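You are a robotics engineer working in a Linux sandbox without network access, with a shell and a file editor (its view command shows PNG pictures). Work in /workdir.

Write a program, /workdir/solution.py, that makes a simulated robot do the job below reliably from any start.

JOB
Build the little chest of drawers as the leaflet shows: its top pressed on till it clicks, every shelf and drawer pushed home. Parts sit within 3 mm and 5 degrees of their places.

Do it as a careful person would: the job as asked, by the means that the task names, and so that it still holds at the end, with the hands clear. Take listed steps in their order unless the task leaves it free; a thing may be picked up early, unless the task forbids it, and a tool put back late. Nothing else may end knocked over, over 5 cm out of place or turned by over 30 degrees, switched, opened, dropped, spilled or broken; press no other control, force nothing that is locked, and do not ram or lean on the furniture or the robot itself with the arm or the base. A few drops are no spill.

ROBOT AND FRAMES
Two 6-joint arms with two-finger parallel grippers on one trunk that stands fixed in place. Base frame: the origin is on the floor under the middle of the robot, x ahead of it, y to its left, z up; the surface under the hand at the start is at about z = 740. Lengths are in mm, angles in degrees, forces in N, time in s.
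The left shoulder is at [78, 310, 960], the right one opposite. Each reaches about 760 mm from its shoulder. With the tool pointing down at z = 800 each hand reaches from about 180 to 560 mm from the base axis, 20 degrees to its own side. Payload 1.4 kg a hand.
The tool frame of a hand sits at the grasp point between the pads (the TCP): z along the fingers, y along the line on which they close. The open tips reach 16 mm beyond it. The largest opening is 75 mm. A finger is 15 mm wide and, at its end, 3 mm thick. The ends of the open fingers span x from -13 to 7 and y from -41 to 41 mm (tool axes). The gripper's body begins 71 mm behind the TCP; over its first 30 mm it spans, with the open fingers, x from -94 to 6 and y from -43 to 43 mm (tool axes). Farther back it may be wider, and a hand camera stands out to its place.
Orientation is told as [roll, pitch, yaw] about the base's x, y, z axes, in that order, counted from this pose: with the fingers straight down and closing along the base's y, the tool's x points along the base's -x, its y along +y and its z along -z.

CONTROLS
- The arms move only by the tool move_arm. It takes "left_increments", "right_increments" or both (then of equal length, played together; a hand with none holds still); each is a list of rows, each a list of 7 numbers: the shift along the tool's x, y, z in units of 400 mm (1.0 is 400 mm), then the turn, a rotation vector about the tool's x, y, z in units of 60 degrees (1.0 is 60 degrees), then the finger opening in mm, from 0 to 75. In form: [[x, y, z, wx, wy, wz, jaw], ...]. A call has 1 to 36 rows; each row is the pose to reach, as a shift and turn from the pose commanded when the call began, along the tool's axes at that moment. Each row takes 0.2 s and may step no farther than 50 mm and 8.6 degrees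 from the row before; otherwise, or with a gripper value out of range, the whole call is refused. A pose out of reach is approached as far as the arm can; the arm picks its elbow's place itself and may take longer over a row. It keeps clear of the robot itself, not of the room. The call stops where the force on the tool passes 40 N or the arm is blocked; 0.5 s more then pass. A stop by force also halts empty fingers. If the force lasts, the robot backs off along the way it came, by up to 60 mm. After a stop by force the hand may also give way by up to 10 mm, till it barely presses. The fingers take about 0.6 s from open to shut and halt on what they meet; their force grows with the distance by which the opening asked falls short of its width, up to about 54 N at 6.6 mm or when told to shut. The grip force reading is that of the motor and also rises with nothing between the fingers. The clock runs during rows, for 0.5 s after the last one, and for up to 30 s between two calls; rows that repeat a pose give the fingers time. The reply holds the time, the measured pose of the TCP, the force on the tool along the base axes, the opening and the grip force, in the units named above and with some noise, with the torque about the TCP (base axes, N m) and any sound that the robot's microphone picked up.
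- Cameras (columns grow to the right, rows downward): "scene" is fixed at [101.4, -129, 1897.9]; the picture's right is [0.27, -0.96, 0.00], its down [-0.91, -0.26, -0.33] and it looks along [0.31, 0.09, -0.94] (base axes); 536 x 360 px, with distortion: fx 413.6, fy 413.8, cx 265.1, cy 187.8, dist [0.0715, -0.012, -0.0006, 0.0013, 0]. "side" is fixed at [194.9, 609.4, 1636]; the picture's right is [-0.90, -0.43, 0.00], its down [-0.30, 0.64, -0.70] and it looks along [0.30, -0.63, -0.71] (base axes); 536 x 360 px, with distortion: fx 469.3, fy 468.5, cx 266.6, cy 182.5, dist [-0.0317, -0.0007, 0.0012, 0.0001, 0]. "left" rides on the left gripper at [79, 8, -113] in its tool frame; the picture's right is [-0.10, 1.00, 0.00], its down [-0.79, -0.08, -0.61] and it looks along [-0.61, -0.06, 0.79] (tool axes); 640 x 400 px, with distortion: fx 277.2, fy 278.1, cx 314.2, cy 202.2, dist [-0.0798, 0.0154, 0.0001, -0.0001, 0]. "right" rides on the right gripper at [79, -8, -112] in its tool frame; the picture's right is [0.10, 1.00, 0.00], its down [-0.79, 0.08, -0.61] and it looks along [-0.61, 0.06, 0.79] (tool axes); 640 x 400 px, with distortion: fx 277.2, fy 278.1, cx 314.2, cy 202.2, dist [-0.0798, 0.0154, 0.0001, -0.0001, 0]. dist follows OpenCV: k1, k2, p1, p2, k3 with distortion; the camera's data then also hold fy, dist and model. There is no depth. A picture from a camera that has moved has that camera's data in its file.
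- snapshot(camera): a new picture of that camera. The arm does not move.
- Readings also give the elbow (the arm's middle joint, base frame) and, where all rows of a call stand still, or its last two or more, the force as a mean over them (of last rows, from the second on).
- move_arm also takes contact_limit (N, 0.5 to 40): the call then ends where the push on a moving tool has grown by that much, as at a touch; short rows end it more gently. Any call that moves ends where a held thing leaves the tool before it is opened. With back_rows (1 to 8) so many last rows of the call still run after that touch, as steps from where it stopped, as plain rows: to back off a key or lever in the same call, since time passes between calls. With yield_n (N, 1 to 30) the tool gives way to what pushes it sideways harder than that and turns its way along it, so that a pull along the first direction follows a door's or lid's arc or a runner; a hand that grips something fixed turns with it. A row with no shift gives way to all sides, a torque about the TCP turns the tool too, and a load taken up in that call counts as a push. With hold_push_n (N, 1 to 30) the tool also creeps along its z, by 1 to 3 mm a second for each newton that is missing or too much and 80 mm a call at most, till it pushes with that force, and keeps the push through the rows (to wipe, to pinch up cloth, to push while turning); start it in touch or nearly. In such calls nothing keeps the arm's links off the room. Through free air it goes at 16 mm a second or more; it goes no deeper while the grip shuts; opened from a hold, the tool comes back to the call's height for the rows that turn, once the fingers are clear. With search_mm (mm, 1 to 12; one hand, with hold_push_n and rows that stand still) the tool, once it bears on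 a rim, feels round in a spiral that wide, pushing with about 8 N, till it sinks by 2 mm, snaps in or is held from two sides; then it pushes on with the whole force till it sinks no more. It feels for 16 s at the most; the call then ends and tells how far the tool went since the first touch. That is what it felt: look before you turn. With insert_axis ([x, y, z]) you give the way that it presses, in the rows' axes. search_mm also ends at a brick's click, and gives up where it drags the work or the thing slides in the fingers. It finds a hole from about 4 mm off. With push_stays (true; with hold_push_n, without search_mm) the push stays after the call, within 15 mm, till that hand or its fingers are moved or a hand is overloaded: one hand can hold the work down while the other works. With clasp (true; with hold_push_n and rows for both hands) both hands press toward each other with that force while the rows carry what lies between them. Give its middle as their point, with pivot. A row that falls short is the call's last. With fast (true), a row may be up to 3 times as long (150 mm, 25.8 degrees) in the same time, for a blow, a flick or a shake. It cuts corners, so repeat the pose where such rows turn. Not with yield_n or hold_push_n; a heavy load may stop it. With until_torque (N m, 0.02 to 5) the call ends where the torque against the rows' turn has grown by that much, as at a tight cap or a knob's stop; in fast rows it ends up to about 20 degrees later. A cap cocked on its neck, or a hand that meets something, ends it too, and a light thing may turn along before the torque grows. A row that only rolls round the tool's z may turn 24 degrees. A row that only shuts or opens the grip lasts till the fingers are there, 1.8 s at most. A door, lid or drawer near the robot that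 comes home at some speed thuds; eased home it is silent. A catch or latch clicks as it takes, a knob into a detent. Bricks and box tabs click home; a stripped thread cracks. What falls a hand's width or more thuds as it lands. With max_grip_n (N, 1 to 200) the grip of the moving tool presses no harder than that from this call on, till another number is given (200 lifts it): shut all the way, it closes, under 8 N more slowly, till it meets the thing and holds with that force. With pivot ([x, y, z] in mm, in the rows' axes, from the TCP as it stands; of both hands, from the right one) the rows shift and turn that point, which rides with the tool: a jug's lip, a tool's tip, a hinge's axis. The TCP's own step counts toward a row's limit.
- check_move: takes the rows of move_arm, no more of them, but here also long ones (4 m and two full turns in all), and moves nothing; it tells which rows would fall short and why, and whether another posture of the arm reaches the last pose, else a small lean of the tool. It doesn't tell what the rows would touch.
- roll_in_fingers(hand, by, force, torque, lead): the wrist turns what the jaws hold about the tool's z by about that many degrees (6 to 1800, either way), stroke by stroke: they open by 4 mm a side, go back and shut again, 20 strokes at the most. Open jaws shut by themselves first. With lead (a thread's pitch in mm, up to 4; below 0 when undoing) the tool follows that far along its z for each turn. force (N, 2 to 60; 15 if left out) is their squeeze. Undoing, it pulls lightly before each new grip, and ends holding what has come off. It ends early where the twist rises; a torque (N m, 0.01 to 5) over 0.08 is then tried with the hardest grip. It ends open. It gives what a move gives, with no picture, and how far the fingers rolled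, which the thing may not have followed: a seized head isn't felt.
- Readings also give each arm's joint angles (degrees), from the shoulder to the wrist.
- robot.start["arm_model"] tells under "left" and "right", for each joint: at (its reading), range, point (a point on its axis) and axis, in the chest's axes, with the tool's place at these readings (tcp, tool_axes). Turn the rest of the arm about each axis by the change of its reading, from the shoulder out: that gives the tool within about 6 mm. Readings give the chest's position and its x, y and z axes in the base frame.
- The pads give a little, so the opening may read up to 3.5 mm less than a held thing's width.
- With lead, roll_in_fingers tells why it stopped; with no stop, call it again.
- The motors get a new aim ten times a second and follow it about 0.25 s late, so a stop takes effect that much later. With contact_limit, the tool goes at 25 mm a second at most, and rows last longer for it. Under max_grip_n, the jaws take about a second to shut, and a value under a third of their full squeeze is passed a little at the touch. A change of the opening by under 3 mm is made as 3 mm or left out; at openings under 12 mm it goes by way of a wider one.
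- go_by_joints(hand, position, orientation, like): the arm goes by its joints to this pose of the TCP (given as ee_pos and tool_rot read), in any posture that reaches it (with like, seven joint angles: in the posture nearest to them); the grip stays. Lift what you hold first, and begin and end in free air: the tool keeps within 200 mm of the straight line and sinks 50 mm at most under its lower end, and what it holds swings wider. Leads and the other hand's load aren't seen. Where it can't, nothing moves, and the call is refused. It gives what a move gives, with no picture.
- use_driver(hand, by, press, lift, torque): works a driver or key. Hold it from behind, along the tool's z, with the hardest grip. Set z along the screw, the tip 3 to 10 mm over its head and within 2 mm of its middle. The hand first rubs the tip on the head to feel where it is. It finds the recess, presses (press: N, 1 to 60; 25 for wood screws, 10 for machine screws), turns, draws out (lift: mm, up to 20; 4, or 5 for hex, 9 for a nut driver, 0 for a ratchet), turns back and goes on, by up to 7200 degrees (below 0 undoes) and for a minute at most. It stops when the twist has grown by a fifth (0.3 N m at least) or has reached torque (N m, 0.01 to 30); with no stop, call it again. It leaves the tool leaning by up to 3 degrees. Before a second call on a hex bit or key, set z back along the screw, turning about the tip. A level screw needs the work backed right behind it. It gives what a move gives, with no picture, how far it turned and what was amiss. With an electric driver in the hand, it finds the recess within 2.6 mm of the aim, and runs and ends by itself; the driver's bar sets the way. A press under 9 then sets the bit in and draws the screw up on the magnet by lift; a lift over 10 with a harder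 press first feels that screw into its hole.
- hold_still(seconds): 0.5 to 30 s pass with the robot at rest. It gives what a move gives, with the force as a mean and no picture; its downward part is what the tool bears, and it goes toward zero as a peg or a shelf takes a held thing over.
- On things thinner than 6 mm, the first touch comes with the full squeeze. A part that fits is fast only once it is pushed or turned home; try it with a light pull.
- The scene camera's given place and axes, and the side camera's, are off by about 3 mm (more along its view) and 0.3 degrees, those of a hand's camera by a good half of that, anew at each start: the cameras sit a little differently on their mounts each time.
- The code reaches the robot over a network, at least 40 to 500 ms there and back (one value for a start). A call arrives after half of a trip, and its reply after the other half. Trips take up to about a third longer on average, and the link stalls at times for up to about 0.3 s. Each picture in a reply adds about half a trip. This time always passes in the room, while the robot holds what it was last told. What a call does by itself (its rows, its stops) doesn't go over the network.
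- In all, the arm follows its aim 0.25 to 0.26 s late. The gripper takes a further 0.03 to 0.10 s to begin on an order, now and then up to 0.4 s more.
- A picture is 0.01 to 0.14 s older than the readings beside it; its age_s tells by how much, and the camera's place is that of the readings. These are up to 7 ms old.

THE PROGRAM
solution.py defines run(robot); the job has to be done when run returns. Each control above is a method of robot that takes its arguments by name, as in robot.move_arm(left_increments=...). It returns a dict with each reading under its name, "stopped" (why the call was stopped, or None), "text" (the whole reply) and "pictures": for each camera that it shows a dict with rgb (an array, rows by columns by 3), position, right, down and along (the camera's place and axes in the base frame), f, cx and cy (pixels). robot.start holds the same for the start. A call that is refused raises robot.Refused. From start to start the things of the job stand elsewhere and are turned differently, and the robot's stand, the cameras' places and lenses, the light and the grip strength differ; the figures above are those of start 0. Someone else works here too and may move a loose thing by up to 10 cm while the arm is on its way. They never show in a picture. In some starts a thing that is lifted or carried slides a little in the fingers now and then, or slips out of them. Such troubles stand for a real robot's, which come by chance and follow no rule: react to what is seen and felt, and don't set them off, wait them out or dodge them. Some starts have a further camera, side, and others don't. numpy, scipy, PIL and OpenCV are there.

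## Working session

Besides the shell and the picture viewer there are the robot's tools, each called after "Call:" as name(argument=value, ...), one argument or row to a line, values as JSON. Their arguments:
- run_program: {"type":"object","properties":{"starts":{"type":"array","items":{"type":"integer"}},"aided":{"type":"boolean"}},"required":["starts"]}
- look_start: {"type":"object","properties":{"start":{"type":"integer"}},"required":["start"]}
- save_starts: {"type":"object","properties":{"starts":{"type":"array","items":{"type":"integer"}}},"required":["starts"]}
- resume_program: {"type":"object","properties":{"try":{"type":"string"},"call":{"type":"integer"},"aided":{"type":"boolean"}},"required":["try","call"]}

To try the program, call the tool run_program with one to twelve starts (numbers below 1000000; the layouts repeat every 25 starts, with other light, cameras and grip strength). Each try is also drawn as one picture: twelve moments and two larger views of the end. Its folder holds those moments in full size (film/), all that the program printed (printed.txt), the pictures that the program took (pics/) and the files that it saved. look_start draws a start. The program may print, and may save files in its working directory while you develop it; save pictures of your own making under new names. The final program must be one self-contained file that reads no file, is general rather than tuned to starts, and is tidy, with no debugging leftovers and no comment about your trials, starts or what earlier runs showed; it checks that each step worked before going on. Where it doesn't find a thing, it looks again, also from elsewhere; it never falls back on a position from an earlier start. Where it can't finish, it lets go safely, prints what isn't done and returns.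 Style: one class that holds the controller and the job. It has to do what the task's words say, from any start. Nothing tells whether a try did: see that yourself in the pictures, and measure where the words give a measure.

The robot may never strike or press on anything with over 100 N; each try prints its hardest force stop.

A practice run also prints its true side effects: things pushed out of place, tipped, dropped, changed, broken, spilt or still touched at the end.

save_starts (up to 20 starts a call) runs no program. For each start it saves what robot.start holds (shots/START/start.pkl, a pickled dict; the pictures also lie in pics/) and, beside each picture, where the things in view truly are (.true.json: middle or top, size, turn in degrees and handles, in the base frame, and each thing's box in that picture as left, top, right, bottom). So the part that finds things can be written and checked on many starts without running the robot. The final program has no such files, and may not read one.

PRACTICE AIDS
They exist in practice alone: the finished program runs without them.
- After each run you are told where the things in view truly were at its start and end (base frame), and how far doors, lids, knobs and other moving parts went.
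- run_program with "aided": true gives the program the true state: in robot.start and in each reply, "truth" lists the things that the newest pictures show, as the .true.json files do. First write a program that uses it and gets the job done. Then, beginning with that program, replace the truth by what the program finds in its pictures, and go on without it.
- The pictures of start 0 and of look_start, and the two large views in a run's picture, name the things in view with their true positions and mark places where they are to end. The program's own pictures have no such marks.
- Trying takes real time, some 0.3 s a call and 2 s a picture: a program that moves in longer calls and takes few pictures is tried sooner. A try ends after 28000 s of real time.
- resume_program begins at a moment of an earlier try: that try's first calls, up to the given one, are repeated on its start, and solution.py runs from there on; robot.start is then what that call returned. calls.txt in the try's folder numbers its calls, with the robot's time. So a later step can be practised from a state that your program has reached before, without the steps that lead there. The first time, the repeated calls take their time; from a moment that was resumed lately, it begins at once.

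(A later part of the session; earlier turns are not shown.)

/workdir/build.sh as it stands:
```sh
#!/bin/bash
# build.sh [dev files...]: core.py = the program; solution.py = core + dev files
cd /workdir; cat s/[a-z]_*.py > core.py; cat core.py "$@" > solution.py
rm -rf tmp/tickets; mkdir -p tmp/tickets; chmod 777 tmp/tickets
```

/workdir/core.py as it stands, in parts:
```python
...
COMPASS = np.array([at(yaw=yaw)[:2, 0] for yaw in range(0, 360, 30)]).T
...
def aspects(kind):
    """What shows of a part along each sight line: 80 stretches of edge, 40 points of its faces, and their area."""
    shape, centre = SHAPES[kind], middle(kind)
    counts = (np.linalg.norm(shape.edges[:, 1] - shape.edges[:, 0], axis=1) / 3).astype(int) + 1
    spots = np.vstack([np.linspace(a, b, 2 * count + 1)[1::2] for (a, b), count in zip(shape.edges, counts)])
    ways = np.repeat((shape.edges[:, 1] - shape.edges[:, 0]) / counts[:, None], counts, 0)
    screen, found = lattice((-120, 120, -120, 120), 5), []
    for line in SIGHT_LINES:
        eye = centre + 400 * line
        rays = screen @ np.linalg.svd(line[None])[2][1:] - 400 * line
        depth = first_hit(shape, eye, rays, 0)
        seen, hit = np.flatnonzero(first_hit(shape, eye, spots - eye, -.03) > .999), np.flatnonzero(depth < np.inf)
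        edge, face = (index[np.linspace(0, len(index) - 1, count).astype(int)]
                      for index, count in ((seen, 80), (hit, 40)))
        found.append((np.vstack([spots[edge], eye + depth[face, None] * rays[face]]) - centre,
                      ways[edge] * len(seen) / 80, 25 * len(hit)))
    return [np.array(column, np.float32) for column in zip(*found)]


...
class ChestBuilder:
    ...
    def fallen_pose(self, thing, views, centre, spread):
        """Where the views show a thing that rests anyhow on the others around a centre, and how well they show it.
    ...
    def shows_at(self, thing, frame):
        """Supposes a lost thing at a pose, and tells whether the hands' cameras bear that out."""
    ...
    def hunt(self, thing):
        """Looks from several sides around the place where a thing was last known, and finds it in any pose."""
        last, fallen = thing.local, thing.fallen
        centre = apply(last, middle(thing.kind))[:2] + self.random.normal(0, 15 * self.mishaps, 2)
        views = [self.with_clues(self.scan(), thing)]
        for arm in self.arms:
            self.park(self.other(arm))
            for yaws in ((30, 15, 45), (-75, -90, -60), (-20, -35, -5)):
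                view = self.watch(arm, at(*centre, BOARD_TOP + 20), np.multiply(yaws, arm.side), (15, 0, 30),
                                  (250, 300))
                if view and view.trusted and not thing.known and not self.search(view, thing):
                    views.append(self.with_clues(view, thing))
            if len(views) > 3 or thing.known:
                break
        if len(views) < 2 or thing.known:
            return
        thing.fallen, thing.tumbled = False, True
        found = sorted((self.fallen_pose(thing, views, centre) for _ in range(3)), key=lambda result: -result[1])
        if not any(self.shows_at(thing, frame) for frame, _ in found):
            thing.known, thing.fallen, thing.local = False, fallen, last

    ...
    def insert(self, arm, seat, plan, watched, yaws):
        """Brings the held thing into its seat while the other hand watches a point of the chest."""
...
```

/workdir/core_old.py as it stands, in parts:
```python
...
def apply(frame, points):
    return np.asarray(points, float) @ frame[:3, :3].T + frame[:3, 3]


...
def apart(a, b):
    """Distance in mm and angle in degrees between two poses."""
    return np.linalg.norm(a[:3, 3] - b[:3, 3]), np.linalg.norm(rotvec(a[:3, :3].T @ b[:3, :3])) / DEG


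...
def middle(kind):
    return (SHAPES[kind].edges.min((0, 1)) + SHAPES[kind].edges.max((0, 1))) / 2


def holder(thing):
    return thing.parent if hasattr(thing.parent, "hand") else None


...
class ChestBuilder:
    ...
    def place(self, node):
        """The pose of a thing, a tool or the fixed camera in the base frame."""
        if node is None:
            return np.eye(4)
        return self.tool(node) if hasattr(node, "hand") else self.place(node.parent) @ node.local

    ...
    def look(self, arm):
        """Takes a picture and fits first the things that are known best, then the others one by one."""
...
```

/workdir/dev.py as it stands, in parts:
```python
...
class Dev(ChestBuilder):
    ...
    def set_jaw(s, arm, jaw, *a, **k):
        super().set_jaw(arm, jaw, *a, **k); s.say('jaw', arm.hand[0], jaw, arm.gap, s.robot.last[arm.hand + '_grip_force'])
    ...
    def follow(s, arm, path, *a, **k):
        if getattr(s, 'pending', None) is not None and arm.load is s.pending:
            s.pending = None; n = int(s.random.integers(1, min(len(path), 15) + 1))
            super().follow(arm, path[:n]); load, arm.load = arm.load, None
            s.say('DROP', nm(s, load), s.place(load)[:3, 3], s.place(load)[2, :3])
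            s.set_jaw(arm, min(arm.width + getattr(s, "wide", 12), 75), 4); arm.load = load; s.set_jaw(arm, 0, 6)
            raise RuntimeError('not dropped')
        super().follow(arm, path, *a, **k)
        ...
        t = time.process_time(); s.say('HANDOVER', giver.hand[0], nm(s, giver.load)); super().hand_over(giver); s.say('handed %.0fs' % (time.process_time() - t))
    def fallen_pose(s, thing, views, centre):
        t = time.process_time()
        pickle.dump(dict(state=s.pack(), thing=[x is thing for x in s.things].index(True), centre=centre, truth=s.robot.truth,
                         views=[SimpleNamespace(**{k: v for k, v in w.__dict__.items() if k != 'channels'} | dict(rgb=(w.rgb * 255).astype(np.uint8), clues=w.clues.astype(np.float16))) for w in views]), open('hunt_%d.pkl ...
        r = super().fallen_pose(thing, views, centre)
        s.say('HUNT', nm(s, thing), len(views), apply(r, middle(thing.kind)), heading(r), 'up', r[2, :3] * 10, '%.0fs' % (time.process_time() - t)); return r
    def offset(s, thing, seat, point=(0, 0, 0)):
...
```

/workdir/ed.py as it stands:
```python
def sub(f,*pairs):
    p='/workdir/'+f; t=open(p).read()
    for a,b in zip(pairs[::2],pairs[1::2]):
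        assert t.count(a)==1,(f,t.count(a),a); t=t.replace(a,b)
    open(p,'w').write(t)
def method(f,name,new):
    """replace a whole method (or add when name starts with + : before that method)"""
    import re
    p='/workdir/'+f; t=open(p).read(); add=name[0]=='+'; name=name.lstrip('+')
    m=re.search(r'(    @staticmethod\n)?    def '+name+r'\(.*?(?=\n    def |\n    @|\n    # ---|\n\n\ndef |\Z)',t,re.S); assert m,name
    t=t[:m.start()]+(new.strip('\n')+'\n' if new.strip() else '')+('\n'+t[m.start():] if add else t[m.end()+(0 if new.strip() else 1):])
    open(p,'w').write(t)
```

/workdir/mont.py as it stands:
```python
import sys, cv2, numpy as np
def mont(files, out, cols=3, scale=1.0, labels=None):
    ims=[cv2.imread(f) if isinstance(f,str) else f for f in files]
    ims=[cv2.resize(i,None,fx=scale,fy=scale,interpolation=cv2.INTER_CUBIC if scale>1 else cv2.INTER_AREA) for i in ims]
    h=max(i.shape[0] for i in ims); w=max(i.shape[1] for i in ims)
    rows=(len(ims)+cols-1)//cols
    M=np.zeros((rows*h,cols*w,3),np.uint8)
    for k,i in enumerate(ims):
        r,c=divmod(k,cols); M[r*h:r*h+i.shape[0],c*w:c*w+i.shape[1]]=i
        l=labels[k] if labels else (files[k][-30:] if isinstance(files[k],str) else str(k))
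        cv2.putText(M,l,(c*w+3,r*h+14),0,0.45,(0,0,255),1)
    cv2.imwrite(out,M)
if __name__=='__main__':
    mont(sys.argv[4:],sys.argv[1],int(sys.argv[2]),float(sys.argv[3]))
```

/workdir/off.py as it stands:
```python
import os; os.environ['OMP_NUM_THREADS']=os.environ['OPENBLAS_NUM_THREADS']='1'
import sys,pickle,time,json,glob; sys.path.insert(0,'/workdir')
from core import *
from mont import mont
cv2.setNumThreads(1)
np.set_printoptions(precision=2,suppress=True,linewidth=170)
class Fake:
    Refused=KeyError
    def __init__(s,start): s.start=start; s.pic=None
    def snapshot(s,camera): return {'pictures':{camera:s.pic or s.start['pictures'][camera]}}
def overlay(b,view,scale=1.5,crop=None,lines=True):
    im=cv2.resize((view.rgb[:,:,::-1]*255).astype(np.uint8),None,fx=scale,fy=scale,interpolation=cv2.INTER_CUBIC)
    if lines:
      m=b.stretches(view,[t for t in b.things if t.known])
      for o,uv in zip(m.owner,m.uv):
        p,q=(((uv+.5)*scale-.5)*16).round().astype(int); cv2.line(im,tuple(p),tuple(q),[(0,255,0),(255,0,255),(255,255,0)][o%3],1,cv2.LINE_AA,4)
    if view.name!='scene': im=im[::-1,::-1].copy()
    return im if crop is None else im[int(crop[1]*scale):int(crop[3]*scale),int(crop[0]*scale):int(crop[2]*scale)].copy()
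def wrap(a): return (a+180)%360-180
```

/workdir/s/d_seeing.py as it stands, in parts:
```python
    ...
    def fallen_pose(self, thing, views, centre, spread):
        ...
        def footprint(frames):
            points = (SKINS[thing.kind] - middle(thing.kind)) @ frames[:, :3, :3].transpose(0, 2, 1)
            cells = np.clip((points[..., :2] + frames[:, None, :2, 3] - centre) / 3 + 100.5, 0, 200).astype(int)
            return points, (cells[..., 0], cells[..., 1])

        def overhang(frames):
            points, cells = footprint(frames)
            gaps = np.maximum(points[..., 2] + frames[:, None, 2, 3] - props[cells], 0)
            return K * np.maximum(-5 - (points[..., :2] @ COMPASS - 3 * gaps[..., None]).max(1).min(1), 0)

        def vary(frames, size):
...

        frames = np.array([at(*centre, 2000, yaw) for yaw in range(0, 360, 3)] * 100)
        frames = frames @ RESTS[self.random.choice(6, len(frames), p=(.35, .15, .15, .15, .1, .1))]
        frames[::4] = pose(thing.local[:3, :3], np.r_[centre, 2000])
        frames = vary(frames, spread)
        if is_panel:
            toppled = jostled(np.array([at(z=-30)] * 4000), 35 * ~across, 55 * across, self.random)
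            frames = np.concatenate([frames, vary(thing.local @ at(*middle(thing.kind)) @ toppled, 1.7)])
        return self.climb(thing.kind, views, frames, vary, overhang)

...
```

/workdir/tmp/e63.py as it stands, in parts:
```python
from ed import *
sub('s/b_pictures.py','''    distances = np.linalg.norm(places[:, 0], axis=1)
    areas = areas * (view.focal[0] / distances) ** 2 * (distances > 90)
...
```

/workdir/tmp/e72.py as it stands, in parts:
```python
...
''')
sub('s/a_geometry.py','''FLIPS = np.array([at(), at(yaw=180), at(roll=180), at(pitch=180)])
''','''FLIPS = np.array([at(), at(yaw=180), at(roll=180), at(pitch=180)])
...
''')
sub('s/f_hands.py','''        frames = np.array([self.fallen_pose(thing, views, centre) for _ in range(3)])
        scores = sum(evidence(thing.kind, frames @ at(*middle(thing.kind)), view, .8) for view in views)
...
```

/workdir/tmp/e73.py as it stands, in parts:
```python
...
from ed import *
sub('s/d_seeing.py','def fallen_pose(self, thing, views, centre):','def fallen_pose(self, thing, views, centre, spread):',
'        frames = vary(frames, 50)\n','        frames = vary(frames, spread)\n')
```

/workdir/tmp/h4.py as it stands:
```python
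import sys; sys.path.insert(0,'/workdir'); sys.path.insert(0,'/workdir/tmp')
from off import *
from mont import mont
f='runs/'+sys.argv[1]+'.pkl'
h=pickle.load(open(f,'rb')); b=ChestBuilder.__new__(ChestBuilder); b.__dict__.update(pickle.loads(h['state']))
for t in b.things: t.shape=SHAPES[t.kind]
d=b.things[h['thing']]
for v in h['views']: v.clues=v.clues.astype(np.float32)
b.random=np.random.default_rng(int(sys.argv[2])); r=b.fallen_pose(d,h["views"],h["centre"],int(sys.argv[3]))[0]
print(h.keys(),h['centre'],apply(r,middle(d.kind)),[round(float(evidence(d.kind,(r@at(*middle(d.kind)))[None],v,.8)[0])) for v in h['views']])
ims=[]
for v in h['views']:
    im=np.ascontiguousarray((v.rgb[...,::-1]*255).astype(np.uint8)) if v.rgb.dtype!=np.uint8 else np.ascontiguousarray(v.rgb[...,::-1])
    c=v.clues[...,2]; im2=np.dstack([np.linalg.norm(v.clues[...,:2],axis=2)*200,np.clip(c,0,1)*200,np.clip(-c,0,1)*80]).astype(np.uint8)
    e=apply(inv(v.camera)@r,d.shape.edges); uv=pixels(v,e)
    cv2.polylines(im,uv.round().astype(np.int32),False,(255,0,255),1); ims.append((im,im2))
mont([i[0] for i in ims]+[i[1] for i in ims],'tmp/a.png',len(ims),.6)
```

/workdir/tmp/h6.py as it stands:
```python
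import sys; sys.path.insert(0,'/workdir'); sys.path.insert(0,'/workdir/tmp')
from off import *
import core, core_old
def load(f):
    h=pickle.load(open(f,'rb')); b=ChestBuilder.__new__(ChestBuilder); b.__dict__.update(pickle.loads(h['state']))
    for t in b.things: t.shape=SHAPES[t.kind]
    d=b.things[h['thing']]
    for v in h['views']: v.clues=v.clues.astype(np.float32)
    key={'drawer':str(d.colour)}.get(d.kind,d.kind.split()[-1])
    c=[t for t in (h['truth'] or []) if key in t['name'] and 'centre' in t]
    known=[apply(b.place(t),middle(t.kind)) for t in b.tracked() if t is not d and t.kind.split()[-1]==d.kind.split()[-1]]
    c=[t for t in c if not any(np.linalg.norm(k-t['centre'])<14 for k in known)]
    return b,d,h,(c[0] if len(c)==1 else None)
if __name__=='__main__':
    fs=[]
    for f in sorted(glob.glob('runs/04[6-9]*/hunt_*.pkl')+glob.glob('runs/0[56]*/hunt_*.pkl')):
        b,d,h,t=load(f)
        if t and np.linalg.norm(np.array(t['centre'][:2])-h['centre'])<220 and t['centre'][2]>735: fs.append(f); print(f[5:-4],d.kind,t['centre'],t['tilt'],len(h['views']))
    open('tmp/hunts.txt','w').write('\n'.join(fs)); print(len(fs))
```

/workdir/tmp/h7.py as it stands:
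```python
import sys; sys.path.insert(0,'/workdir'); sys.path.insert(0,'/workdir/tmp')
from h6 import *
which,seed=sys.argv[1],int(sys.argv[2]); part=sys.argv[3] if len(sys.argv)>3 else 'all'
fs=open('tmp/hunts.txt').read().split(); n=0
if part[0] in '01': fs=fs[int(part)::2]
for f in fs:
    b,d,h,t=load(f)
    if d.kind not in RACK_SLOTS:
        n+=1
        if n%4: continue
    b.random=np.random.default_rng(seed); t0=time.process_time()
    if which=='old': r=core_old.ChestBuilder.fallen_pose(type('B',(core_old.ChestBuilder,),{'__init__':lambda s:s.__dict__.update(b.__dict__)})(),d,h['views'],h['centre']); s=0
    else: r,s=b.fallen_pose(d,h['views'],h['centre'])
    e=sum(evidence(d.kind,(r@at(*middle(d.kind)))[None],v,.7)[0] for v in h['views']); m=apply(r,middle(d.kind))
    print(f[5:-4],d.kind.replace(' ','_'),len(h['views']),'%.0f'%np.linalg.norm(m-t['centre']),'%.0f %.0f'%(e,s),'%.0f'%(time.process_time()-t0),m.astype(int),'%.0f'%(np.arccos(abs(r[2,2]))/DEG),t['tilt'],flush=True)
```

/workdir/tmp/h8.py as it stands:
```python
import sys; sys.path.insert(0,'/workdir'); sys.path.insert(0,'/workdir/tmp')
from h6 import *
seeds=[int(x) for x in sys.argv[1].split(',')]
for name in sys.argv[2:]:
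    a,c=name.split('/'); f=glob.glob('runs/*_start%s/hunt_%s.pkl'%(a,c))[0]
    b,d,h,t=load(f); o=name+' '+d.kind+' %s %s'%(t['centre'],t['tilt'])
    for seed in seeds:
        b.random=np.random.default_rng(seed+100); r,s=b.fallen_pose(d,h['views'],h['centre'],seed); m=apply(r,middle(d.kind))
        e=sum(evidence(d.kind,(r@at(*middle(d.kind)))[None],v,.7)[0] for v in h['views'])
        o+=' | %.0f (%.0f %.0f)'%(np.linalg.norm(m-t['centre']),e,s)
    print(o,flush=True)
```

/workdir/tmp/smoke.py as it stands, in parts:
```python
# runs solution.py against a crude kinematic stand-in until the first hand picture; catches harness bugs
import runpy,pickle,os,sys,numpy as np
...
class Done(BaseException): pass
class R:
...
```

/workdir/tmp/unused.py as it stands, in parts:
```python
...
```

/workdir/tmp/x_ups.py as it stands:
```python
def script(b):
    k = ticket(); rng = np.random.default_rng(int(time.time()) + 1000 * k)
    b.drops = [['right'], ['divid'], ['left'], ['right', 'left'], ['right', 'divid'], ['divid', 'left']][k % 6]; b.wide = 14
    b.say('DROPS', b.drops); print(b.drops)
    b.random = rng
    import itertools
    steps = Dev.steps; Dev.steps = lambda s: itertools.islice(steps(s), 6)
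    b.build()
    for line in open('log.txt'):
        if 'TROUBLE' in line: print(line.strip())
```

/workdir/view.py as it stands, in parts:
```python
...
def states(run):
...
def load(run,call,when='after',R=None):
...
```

View /workdir/tmp/a.png

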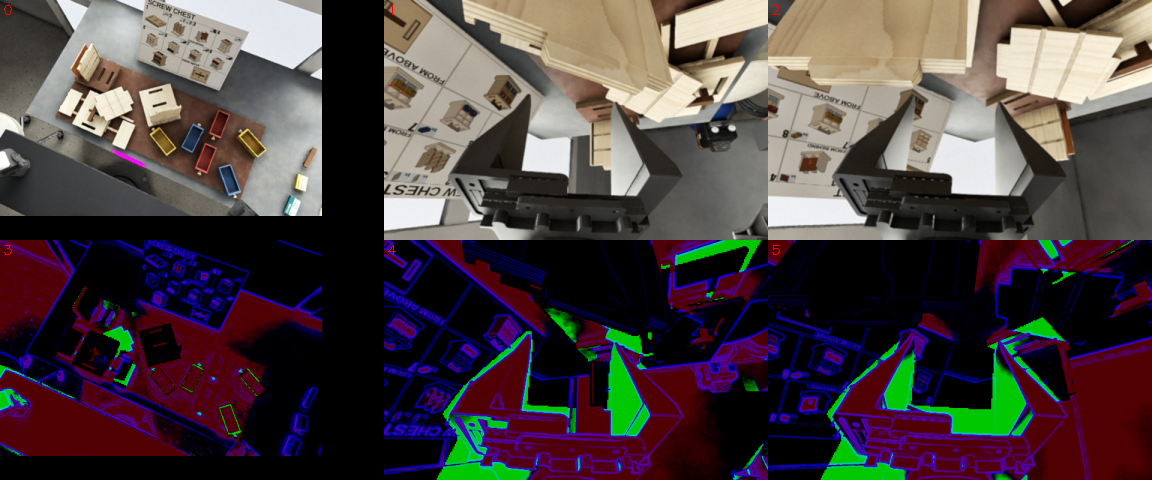

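```bash
cd /workdir && cat > tmp/e74.py <<'EOF'
import sys; sys.path.insert(0,'/workdir')
from ed import *
sub('s/b_pictures.py','''        eye = centre + 400 * line
        rays = screen @ np.linalg.svd(line[None])[2][1:] - 400 * line
''','''        eye, across = centre + 400 * line, np.linalg.svd(line[None])[2][1:]
        rays = screen @ across - 400 * line
''',
'''        found.append((np.vstack([spots[edge], eye + depth[face, None] * rays[face]]) - centre,
                      ways[edge] * len(seen) / 80, 25 * len(hit)))
''','''        close = np.linalg.norm((spots[edge, None] - spots[seen]) @ across.T, axis=2) < 4
        crowding = np.maximum(close @ np.linalg.norm(ways[seen] @ across.T, axis=1) / 8, 1)  # piled edges count once
        found.append((np.vstack([spots[edge], eye + depth[face, None] * rays[face]]) - centre,
                      ways[edge] * len(seen) / 80 / crowding[:, None], 25 * len(hit)))
''')
sub('s/d_seeing.py','''        def overhang(frames):
            points, cells = footprint(frames)
            gaps = np.maximum(points[..., 2] + frames[:, None, 2, 3] - props[cells], 0)
            return K * np.maximum(-5 - (points[..., :2] @ COMPASS - 3 * gaps[..., None]).max(1).min(1), 0)
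''','''        def flaws(frames):
            points, cells = footprint(frames)
            gaps = np.maximum(points[..., 2] + frames[:, None, 2, 3] - props[cells], 0)
            overhang = -(points[..., :2] @ COMPASS - 3 * gaps[..., None]).max(1).min(1)
            distance = np.linalg.norm(frames[:, :2, 3] - centre, axis=1)
            return 3 * np.maximum(overhang - 5, 0) + np.maximum(distance - 160, 0)
''','views, frames, vary, overhang)','views, frames, vary, flaws)')
sub('s/a_geometry.py','K = 3\n','')
EOF
python tmp/e74.py; cat s/[a-z]_*.py > core.py
(timeout 570 python tmp/h8.py 50,51,80,81,82,110 2324/102 2324/82 2330/114 2330/183 2330/208 2331/129 2263/268 2288/205 > tmp/c1.txt &) ; timeout 570 python tmp/h8.py 50,51,80,81,82,110 2331/218 2331/231 2333/119 2335/139 2291/143 2267/114 2268/80 2281/108 2325/118 > tmp/c2.txt; cat tmp/c1.txt tmp/c2.txt
```

```text
2324/102 right side [474.0, -108.0, 787.0] 88 | 8 (655 655) | 6 (538 538) | 5 (758 758) | 5 (846 846) | 24 (156 121) | 5 (838 838)
2324/82 right side [518.0, -97.0, 855.0] 0 | 136 (-77 -77) | 172 (-58 -59) | 171 (-53 -53) | 171 (-53 -53) | 128 (-68 -68) | 170 (-61 -62)
2330/114 divider [446.0, 112.0, 788.0] 70 | 236 (6 6) | 254 (-7 -7) | 192 (-49 -49) | 259 (-25 -25) | 229 (-31 -31) | 224 (-9 -9)
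2330/183 divider [446.0, 112.0, 788.0] 70 | 15 (442 442) | 8 (1321 1321) | 9 (883 883) | 8 (1292 1292) | 8 (1329 1329) | 7 (1287 1287)
2330/208 divider [446.0, 112.0, 788.0] 70 | 24 (168 151) | 310 (-16 -16) | 28 (83 83) | 9 (866 849) | 9 (923 909) | 8 (389 374)
2331/129 divider [485.0, 209.0, 781.0] 88 | 42 (67 67) | 11 (466 466) | 257 (-98 -98) | 3 (694 694) | 3 (681 681) | 42 (69 69)
2263/268 back [440.0, 280.0, 761.0] 103 | 9 (488 488) | 9 (432 432) | 9 (431 431) | 9 (481 481) | 9 (483 483) | 9 (457 457)
2331/218 left side [566.0, 297.0, 844.0] 30 | 142 (377 377) | 131 (242 242) | 121 (234 234) | 123 (228 228) | 79 (343 342) | 117 (229 229)
2331/231 left side [564.0, 295.0, 844.0] 30 | 120 (128 128) | 121 (139 139) | 116 (88 88) | 113 (99 99) | 120 (136 136) | 122 (127 127)
2333/119 divider [462.0, 59.0, 799.0] 69 | 4 (511 511) | 67 (-43 -44) | 5 (513 513) | 6 (537 537) | 3 (223 223) | 4 (462 462)
2335/139 divider [557.0, 6.0, 778.0] 109 | 7 (103 103) | 6 (101 101) | 8 (99 99) | 7 (99 99) | 8 (99 99) | 7 (102 102)
2291/143 divider [423.0, 15.0, 777.0] 86 | 2 (676 676) | 2 (676 676) | 1 (675 675) | 2 (653 653) | 1 (682 682) | 1 (677 677)
2267/114 divider [478.0, 72.0, 798.0] 74 | 2 (525 525) | 8 (432 428) | 4 (403 403) | 2 (533 533) | 1 (508 508) | 7 (297 297)
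2268/80 right side [550.0, 167.0, 833.0] 27 | 6 (145 145) | 6 (149 149) | 5 (144 144) | 5 (147 147) | 6 (146 146) | 5 (146 146)
2281/108 divider [488.0, 159.0, 794.0] 70 | 69 (-8 -17) | 65 (-32 -32) | 1 (458 458) | 68 (-32 -32) | 55 (-42 -42) | 2 (391 391)
2325/118 divider [550.0, 140.0, 833.0] 0 | 13 (132 132) | 12 (150 150) | 12 (144 144) | 12 (147 147) | 12 (136 136) | 12 (139 139)
```

```bash
cd /workdir && python tmp/h4.py 062_start2331/hunt_231 1 50 && cp tmp/a.png tmp/a1.png && python tmp/h4.py 062_start2324/hunt_82 1 50 && cp tmp/a.png tmp/a2.png && python mont.py tmp/a.png 1 1 tmp/a1.png tmp/a2.png
```

```text
dict_keys(['state', 'thing', 'centre', 'truth', 'views']) [590.7  315.94] [548.42 314.87 960.43] [-86, 95, 116]
dict_keys(['state', 'thing', 'centre', 'truth', 'views']) [528.46 -96.82] [ 620.71 -124.89  844.96] [-47, -40, -11]
```

View /workdir/tmp/a.png

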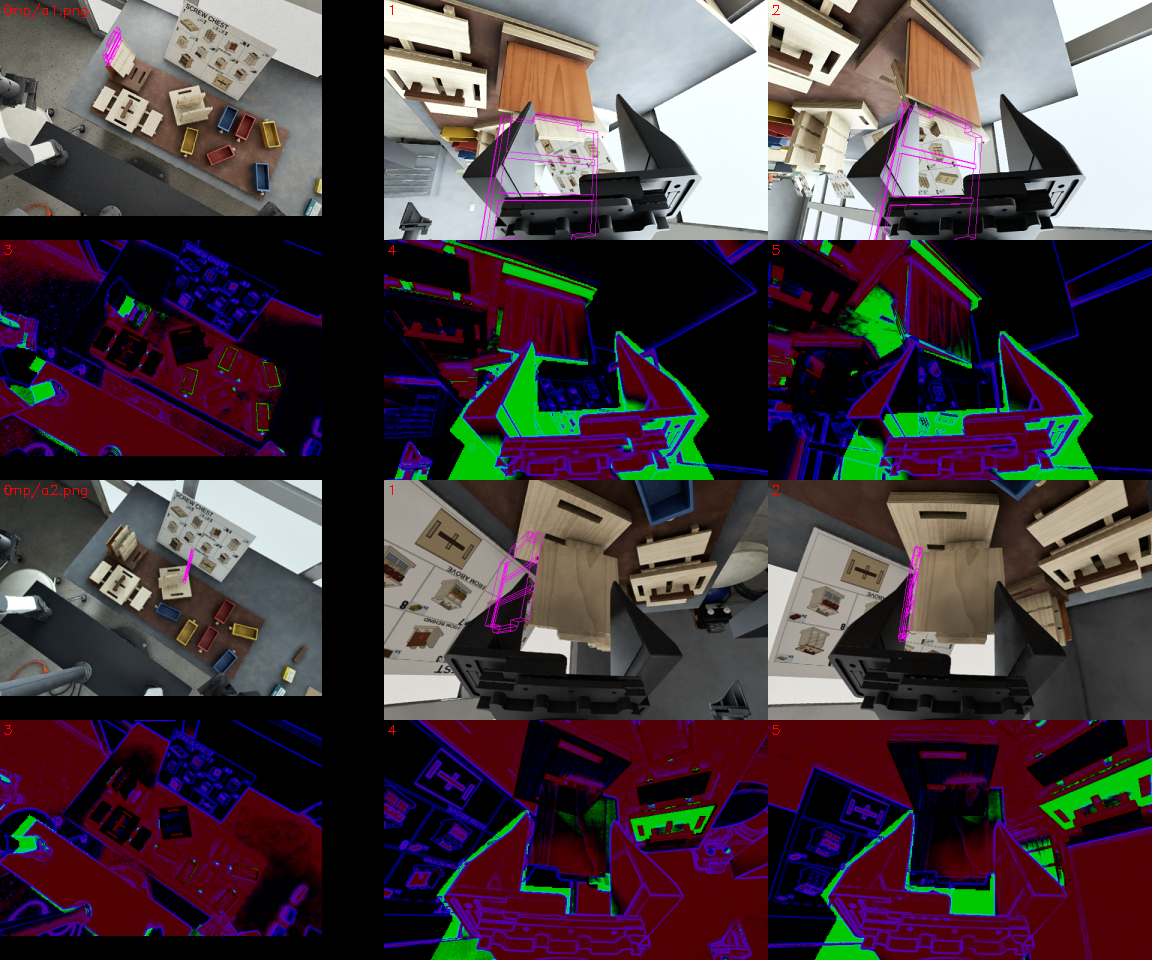

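```bash
cd /workdir && cat > tmp/e75.py <<'EOF'
import sys; sys.path.insert(0,'/workdir')
from ed import *
sub('s/f_hands.py','''        found = sorted((self.fallen_pose(thing, views, centre) for _ in range(3)), key=lambda result: -result[1])
        if not any(self.shows_at(thing, frame) for frame, _ in found):
''','''        found = []
        for spread in (50, 80, 65, 95) * 2:
            found = sorted([*found, self.fallen_pose(thing, views, centre, spread)], key=lambda result: -result[1])
            if len(found) > 2 and found[1][1] > .9 * found[0][1] > 50:
                break
        if not any(self.shows_at(thing, frame) for frame, _ in found[:3]):
''')
sub('dev.py','def fallen_pose(s, thing, views, centre):','def fallen_pose(s, thing, views, centre, spread):',
"r = super().fallen_pose(thing, views, centre)\n","r, score = super().fallen_pose(thing, views, centre, spread)\n",
"r[2, :3] * 10, '%.0fs' % (time.process_time() - t)); return r","r[2, :3] * 10, 'score %.0f' % score, '%.0fs' % (time.process_time() - t)); return r, score")
EOF
python tmp/e75.py; cat s/[a-z]_*.py > core.py; grep -ln "slid_pose" tmp/*.py *.py; grep -c "SLID?" runs/0[456]*/log.txt | grep -v ":0" | wc -l; grep -h "SLID?" runs/0[456]*/log.txt | awk '{print $3}' | sort | uniq -c; sed -n 1,40p view.py
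```

```text
tmp/core_old.py
tmp/e50.py
tmp/sl.py
tmp/w11.py
core.py
core_old.py
dev.py
final_052.py
final_057.py
solution.py
33
      4 b0
      3 b1
      7 back
     25 divid
      2 left
      4 r0
      6 r1
     31 right
      5 shelf0
      2 shelf1
      3 shelf2
     10 shelf3
      1 top
      1 y0
      4 y1
from off import *
from PIL import Image
def states(run):
    f=open(glob.glob(f'runs/{run}*')[0]+'/states.pkl','rb'); R=[]
    while True:
        try: R.append(pickle.load(f))
        except EOFError: return R
def load(run,call,when='after',R=None):
    d=glob.glob(f'runs/{run}*')[0]; R=R or states(run); k=[i for i,s in enumerate(R) if s['call']==call][-1]; s=R[k]
    b=ChestBuilder.__new__(ChestBuilder); b.__dict__.update(pickle.loads(s[when]))
    for t in b.things: t.shape=SHAPES[t.kind]
    fs=[x for x in sorted(glob.glob(f"{d}/pics/*_{s['cam']}.json"),key=lambda x:int(os.path.basename(x).split('_')[0])) if '/000_' not in x]
    same=lambda m:np.allclose(m['position'],s['meta']['position'],atol=1e-3) and np.allclose(m['along'],s['meta']['along'],atol=1e-5) and abs(m.get('age_s',0)-s['meta'].get('age_s',0))<1e-6
    f=[min((x for x in fs if same(json.load(open(x)))),key=lambda x:abs(int(os.path.basename(x).split('_')[0])-1.15*call))[:-4]+'png']
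    pic=dict(s['meta'],rgb=np.array(Image.open(f[0]).convert('RGB')))
    b.robot=Fake(None); b.robot.pic=pic
    return b,make_view(s['cam'],pic),s
if __name__=='__main__':
    # view.py run cols scale call[b|a|n] ...   (b before, a after, n no lines; 'all' draws lost things too)
    run,cols,scale=sys.argv[1],int(sys.argv[2]),float(sys.argv[3]); R=states(run); ims=[]; crop=None; L=[]
    for c in sys.argv[4:]:
        if ',' in c: crop=[int(x) for x in c.split(',')]; continue
        m=c[-1] if c[-1] in 'abn' else 'a'; b,v,s=load(run,int(c.rstrip('abn')),'before' if m=='b' else 'after',R)
        ims.append(overlay(b,v,scale,crop,m!='n')); L.append(c)
    mont(ims,'tmp/a.png',cols,labels=L)
```

```bash
cd /workdir && cat tmp/sl.py | head -30; cat > tmp/sl2.py <<'EOF'
import sys; sys.path.insert(0,'/workdir')
from view import *
import core_old, core, re
runs=[f for f in sorted(glob.glob('runs/0[456]*/log.txt')) if 'SLID?' in open(f).read()][int(sys.argv[1])::2]
for f in runs:
    run=f.split('/')[1]; calls=sorted({int(m) for m in re.findall(r'\[(\d+)\] SLID\?',open(f).read())})[:3]
    try: R=states(run)
    except Exception as e: print(run,'no states'); continue
    for c in calls:
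        o='%s %d'%(run,c)
        try:
          for cls in (core_old.ChestBuilder,core.ChestBuilder):
            b,v,s=load(run,c,'before',R); held=[t for t in b.things if holder(t)]
            b.__class__=cls; b.snapshot=lambda name:v; b.random=np.random.default_rng(1)
            t=held[0]; l0=t.local.copy(); b.look(b.left if s['cam']=='left' else b.right)
            m=apply(b.place(t),middle(t.kind)); key={'drawer':str(t.colour)}.get(t.kind,t.kind.split()[-1])
            tr=[np.linalg.norm(m-x['centre']) for x in (s['truth'] or []) if key in x['name'] and 'centre' in x]
            o+=' | %s %d/%.0f moved %.0f %.0f err %s'%(t.kind,t.shown,100*t.support,*apart(l0,t.local),'%.0f'%min(tr) if tr else '-')
        except Exception as e: o+=' EXC %r'%e
        print(o,flush=True)
EOF
(timeout 560 python tmp/sl2.py 0 > tmp/c1.txt 2>&1 &) ; timeout 560 python tmp/sl2.py 1 > tmp/c2.txt 2>&1; sleep 20; cat tmp/c1.txt tmp/c2.txt | cut -c1-170
```

```text
import sys,time; sys.path.insert(0,'/workdir')
from view import *
import core
CASES=[('027_start2018',140),('029_start2068',141),('030_start2070',119),('033_start2128',79),('033_start2128',96),('033_start2128',101),('033_start2128',114),('033_start2135',104),('033_start2135',124)]
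def truth(s,t,c):
    X=[x for x in s['truth'] if t.kind.split()[-1] in x['name'] and 'chest of' not in x['name']]
    return min(X,key=lambda x:np.linalg.norm(c-x['centre']))
for run,call in CASES:
    R=states(run); out=[]
    for seed in range(4):
        b,v,s=load(run,call,'before',R); b.random=np.random.default_rng(seed)
        arm=b.arms[HANDS.index(s['cam'])]; t=[t for t in b.things if holder(t)][0]
        b.snapshot=lambda n:v; found=[]
        orig=b.slid_pose
        def spy(th,vw):
            r=orig(th,vw); found.append(r); return r
        b.slid_pose=spy
        b.look(arm); mid=(t.shape.low+t.shape.high)/2
        c=apply(b.place(t),mid); x=truth(s,t,c)
        out.append('%s->%.0f(%d/%d)'%('%.0f'%np.linalg.norm(apply(found[0],mid)-x['centre']) if found else '-',np.linalg.norm(c-x['centre']),t.shown,100*t.support))
    print(run,call,t.kind,out)
042_start2225 233 | shelf 41/58 moved 3 0 err 20 | shelf 41/58 moved 3 0 err 20
042_start2225 235 | shelf 40/72 moved 4 0 err 22 | shelf 40/72 moved 4 0 err 22
042_start2225 400 | shelf 53/59 moved 14 1 err 6 | shelf 53/59 moved 14 1 err 6
042_start2234 323 | shelf 36/87 moved 4 5 err 18 | shelf 36/87 moved 4 5 err 18
042_start2234 475 | shelf 34/74 moved 3 1 err 17 | shelf 34/74 moved 3 1 err 17
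042_start2234 533 | shelf 33/81 moved 2 4 err 18 | shelf 33/81 moved 2 4 err 18
046_start2260 237 | back 34/97 moved 9 4 err 8 | back 34/97 moved 9 4 err 8
046_start2265 99 | right side 80/65 moved 4 3 err 7 | right side 80/65 moved 4 3 err 7
046_start2270 197 | back 41/90 moved 71 3 err 16 | back 41/91 moved 71 3 err 16
051_start2273 535 | shelf 43/64 moved 3 2 err 8 | shelf 43/64 moved 3 2 err 8
051_start2273 559 | shelf 42/40 moved 1 1 err 9 | shelf 42/40 moved 1 1 err 9
051_start2276 101 | right side 183/69 moved 17 12 err 8 | right side 183/69 moved 17 12 err 8
051_start2278 197 | back 59/75 moved 30 12 err 4 | back 59/75 moved 30 12 err 4
051_start2278 542 | drawer 67/38 moved 0 0 err 11 | drawer 67/38 moved 0 0 err 11
051_start2278 824 | drawer 64/69 moved 3 3 err 14 | drawer 64/69 moved 3 3 err 14
052_start2285 346 | shelf 40/75 moved 2 3 err 12 | shelf 40/75 moved 2 3 err 12
052_start2285 347 | shelf 24/39 moved 2 0 err 11 | shelf 24/39 moved 2 0 err 11
052_start2285 552 | drawer 171/58 moved 6 2 err 8 | drawer 171/58 moved 6 2 err 8
052_start2289 229 | top 180/64 moved 7 1 err 6 | top 180/64 moved 7 1 err 6
052_start2289 775 | drawer 59/68 moved 12 1 err 22 | drawer 59/68 moved 12 1 err 22
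052_start2289 776 | drawer 31/67 moved 16 7 err 13 | drawer 31/67 moved 16 7 err 13
052_start2294 221 | left side 111/36 moved 1 0 err 10 | left side 111/36 moved 1 0 err 10
052_start2294 268 | back 56/76 moved 37 17 err 12 | back 56/76 moved 37 17 err 12
052_start2294 651 | drawer 53/71 moved 4 1 err 3 | drawer 53/71 moved 4 1 err 3
058_start2312 303 | shelf 39/68 moved 3 1 err 13 | shelf 39/68 moved 3 1 err 13
062_start2325 87 | right side 64/49 moved 0 0 err 9 | right side 64/49 moved 0 0 err 9
062_start2325 90 | right side 63/46 moved 0 0 err 9 | right side 63/46 moved 0 0 err 9
062_start2328 80 | right side 78/47 moved 0 0 err 10 | right side 78/47 moved 0 0 err 10
062_start2328 83 | right side 76/48 moved 0 0 err 10 | right side 76/48 moved 0 0 err 10
062_start2328 104 | right side 64/50 moved 0 0 err 11 | right side 64/50 moved 0 0 err 11
062_start2331 76 | right side 65/45 moved 0 0 err 2 | right side 65/45 moved 0 0 err 2
062_start2331 79 | right side 74/45 moved 0 0 err 3 | right side 74/45 moved 0 0 err 3
062_start2331 83 | right side 74/43 moved 0 0 err 3 | right side 74/43 moved 0 0 err 3
062_start2333 79 | right side 74/59 moved 3 2 err 6 | right side 74/59 moved 3 2 err 6
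062_start2335 105 | right side 80/49 moved 0 0 err 6 | right side 80/49 moved 0 0 err 6
062_start2335 109 | right side 75/47 moved 0 0 err 7 | right side 75/47 moved 0 0 err 7
062_start2335 112 | right side 65/47 moved 0 0 err 6 | right side 65/47 moved 0 0 err 6
042_start2232 132 | divider 42/55 moved 4 3 err 12 | divider 42/55 moved 4 3 err 12
042_start2232 593 | drawer 67/52 moved 5 5 err 22 | drawer 67/52 moved 5 5 err 22
042_start2232 601 | drawer 52/55 moved 3 2 err 22 | drawer 52/55 moved 3 2 err 22
044_start2252 79 | right side 76/66 moved 5 4 err 9 | right side 76/66 moved 5 4 err 9
046_start2262 172 | back 40/87 moved 72 8 err 3 | back 40/87 moved 72 8 err 3
046_start2267 207 | back 42/90 moved 75 6 err 1 | back 42/90 moved 75 6 err 1
051_start2272 540 | drawer 169/62 moved 6 5 err 4 | drawer 169/62 moved 6 5 err 4
051_start2272 624 | drawer 80/69 moved 4 5 err 7 | drawer 80/69 moved 4 5 err 7
051_start2272 811 | drawer 69/56 moved 4 5 err 4 | drawer 69/56 moved 4 5 err 4
051_start2275 527 | drawer 60/62 moved 4 2 err 17 | drawer 60/62 moved 4 2 err 17
051_start2275 914 | drawer 69/65 moved 3 1 err 17 | drawer 69/65 moved 3 1 err 17
051_start2275 916 | drawer 66/67 moved 4 1 err 20 | drawer 66/67 moved 4 1 err 20
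051_start2277 338 | shelf 36/68 moved 3 0 err 13 | shelf 36/68 moved 3 0 err 13
051_start2277 437 | shelf 48/58 moved 12 1 err 26 | shelf 48/58 moved 12 1 err 26
051_start2277 442 | shelf 30/75 moved 23 1 err 8 | shelf 30/75 moved 23 1 err 8
051_start2282 833 | drawer 64/62 moved 3 1 err 8 | drawer 64/62 moved 3 1 err 8
052_start2288 154 | right side 76/66 moved 4 3 err 8 | right side 76/66 moved 4 3 err 8
052_start2290 209 | back 42/94 moved 6 2 err 6 | back 42/94 moved 6 2 err 6
052_start2295 782 | drawer 68/60 moved 4 1 err 7 | drawer 68/60 moved 4 1 err 7
061_start2293 128 | right side 66/55 moved 2 1 err 6 | right side 66/55 moved 2 1 err 6
062_start2327 132 | divider 48/64 moved 4 2 err 11 | divider 48/64 moved 4 2 err 11
062_start2329 105 | right side 82/49 moved 1 2 err 2 | right side 82/49 moved 1 2 err 2
062_start2329 107 | right side 122/41 moved 0 0 err 2 | right side 122/41 moved 0 0 err 2
062_start2329 109 | right side 133/52 moved 2 1 err 2 | right side 132/53 moved 2 1 err 2
062_start2332 169 | right side 70/45 moved 0 0 err 5 | right side 70/45 moved 0 0 err 5
062_start2332 173 | right side 69/49 moved 0 0 err 5 | right side 69/49 moved 0 0 err 5
062_start2332 210 | divider 50/49 moved 0 0 err 5 | divider 50/49 moved 0 0 err 5
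062_start2334 111 | right side 73/44 moved 0 0 err 14 | right side 73/44 moved 0 0 err 14
062_start2334 122 | right side 63/47 moved 1 0 err 14 | right side 63/47 moved 1 0 err 14
062_start2334 125 | right side 63/45 moved 0 0 err 14 | right side 63/45 moved 0 0 err 14
```

```bash
cd /workdir && sed -i "s/else: r,s=b.fallen_pose(d,h\['views'\],h\['centre'\])/else: r,s=b.fallen_pose(d,h['views'],h['centre'],50)/; s/if n%4: continue/if n%2: continue/" tmp/h7.py; (timeout 575 python tmp/h7.py new 2 0 > tmp/c1.txt 2>&1 &) ; timeout 570 python tmp/h7.py new 2 1 > tmp/c2.txt 2>&1; cat tmp/c1.txt tmp/c2.txt | sort | awk '{n++; if ($4>20) print; else g++} END {print g" of "n}'
```

```text
051_start2281/hunt_108 divider 3 280 -2 -2 7 [ 542 -112  834] 84 70
052_start2288/hunt_205 divider 2 34 71 71 5 [ 504 -136  836] 68 24
052_start2288/hunt_226 divider 5 162 -12 -12 13 [ 492 -220  999] 16 24
052_start2288/hunt_261 divider 2 28 110 110 6 [ 502 -147  827] 86 24
052_start2288/hunt_279 divider 4 24 132 123 10 [ 497 -150  831] 84 24
052_start2288/hunt_317 divider 6 165 -43 -43 14 [ 481 -217 1002] 21 24
062_start2324/hunt_102 right_side 4 28 38 -1 10 [ 446 -112  790] 84 88
062_start2324/hunt_82 right_side 3 132 -61 -61 8 [ 648 -117  860] 50 0
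062_start2330/hunt_114 divider 3 256 -44 -44 8 [ 528 -127  824] 85 70
062_start2330/hunt_183 divider 4 22 335 335 10 [424 111 788] 66 70
062_start2331/hunt_218 left_side 2 127 265 265 6 [534 319 964] 26 30
062_start2331/hunt_231 left_side 3 120 128 128 8 [548 315 960] 10 30
062_start2331/hunt_264 left_side 3 103 66 66 8 [546 312 941] 83 32
062_start2331/hunt_273 left_side 3 110 249 249 9 [576 331 945] 90 32
75 of 89
```

```bash
cd /workdir && ./build.sh && python tmp/smoke.py; python tmp/unused.py; awk 'length>120' solution.py; cp solution.py cand_063.py; grep -n "Traceback" -A14 runs/062_start2332/log.txt | tail -12; ./build.sh dev.py tmp/x_ups.py
```

```text
smoke ok
unused def __init__
unused arg tool self
unused arg solve self
unused arg work_with self
unused arg joint_path self
unused arg unhidden self
unused arg climb self
unused arg moving_points self
unused arg arm_balls self
keyword once return_index
keyword once borderMode
keyword once divide
keyword once invalid
keyword once order
keyword once orientation
keyword once like
keyword once p
keyword once indices
keyword once return_predecessors
292-         ~~~~~~^^^
293-  File "solution.py", line 2491, in script
294-    b.build()
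295-    ~~~~~~~^^
296-  File "solution.py", line 2310, in build
297-    if not self.attempt(name, *step):
298-           ~~~~~~~~~~~~^^^^^^^^^^^^^
299-  File "solution.py", line 2435, in attempt
300-    with contextlib.redirect_stdout(io.StringIO()): r = super().attempt(name, logged, *a)
301-                                                        ~~~~~~~~~~~~~~~^^^^^^^^^^^^^^^^^^
302-  File "solution.py", line 2289, in attempt
303-    step(*arguments)
```

```bash
cd /workdir && grep -n "Traceback" -A50 runs/062_start2332/log.txt | grep -v "\^\^" | tail -22 | cut -c1-170; grep -n "DROP\|TROUBLE\|HANDOVER" runs/062_start2332/log.txt | cut -c1-140
```

```text
317-    return t.kind[:5].strip() + (t.colour[0] + str(b.drawers.index(t) % 2) if t.kind == 'drawer' else str([x is t for x in b.shelves].index(True)) if t.kind == 'shelf
319-AttributeError: 'NoneType' object has no attribute 'kind'
320-
321-[232] CHECKPOINT end real 736 wait 276 cpu 106
322-[232] left base [-5.4, -4.5, -0.9] [0.1, -1.3] off [-0.4, 0.5, -0.1, -1.5, -0.8, -2.1] lash [-1.2, -0.3, -0.2, -0.2, -0.7, -0.3] mount [2.0, -0.4, -1.3] bias [-0.2, 0
323-[232] right base [5.6, -2.1, -0.4] [0.0, -1.3] off [0.5, 0.9, -0.5, 0.3, 1.2, -1.5] lash [-0.7, -0.0, 0.0, -0.4, -0.9, -0.8] mount [0.1, -1.1, 2.2] bias [0.0, -0.1, -
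324-[232] board True [418.1, -52.4, 749.0] 0.19 knob 0.00
325-[232] plint True [504.6, -63.3, 749.1] -41.66 knob 0.00
326-[232] top True [327.6, 130.8, 764.3] -89.82 knob 0.00
327-[232] right True [460.6, -112.4, 773.2] -41.72 knob 0.00
328-[232] divid True [504.6, -63.3, 773.1] -41.66 knob 0.00
329-[232] left True [567.4, 124.3, 931.1] -26.11 knob 0.00
330-[232] back True [501.7, 365.2, 754.2] 90.19 knob 0.00
331-[232] shelf0 True [327.7, 89.6, 758.4] 0.09 knob 0.00
332-[232] shelf1 True [327.4, 175.1, 757.7] 0.16 knob 0.00
333-[232] shelf2 True [327.2, 261.2, 757.6] 0.14 knob 0.00
334-[232] shelf3 True [327.0, 347.4, 757.4] 0.02 knob 0.00
335-[232] b0 True [503.6, -213.2, 748.7] 0.06 knob 3.00
336-[232] b1 True [292.5, -429.0, 748.6] 151.01 knob 3.00
337-[232] y0 True [505.9, -468.7, 747.2] -52.47 knob 3.00
338-[232] y1 True [295.1, -199.9, 748.9] 148.05 knob 3.00
339-[232] r0 True [506.0, -348.7, 748.3] -0.46 knob 3.00
1:[0] DROPS ['right', 'left']
86:[72] DROP right [515.8, 139.6, 876.3] [-0.0, 0.0, 1.0]
89:[74] TROUBLE stand the right side the right side slipped
144:[119] TROUBLE stand the right side the right side does not sit in its place
181:[149] TROUBLE stand the right side the right side does not sit in its place
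286:[230] DROP left [557.1, 128.0, 881.3] [-0.0, 0.0, 1.0]
288:[231] TROUBLE stand the left side the left arm was stopped
314:    t = time.process_time(); s.say('HANDOVER', giver.hand[0], nm(s, giver.load)); super().hand_over(giver); s.say('handed %.0fs' % (time
```

```bash
cd /workdir && python - <<'EOF'
from ed import *
sub('dev.py','''            s.set_jaw(arm, min(arm.width + getattr(s, "wide", 12), 75), 4); arm.load = load; s.set_jaw(arm, 0, 6)
''','''            try: s.set_jaw(arm, min(arm.width + getattr(s, "wide", 12), 75), 4)
            finally: arm.load = load
            s.set_jaw(arm, 0, 6)
''')
EOF
./build.sh dev.py tmp/x_ups.py; python -c "import ast;ast.parse(open('/workdir/solution.py').read())"
```

```text
(no output)
```

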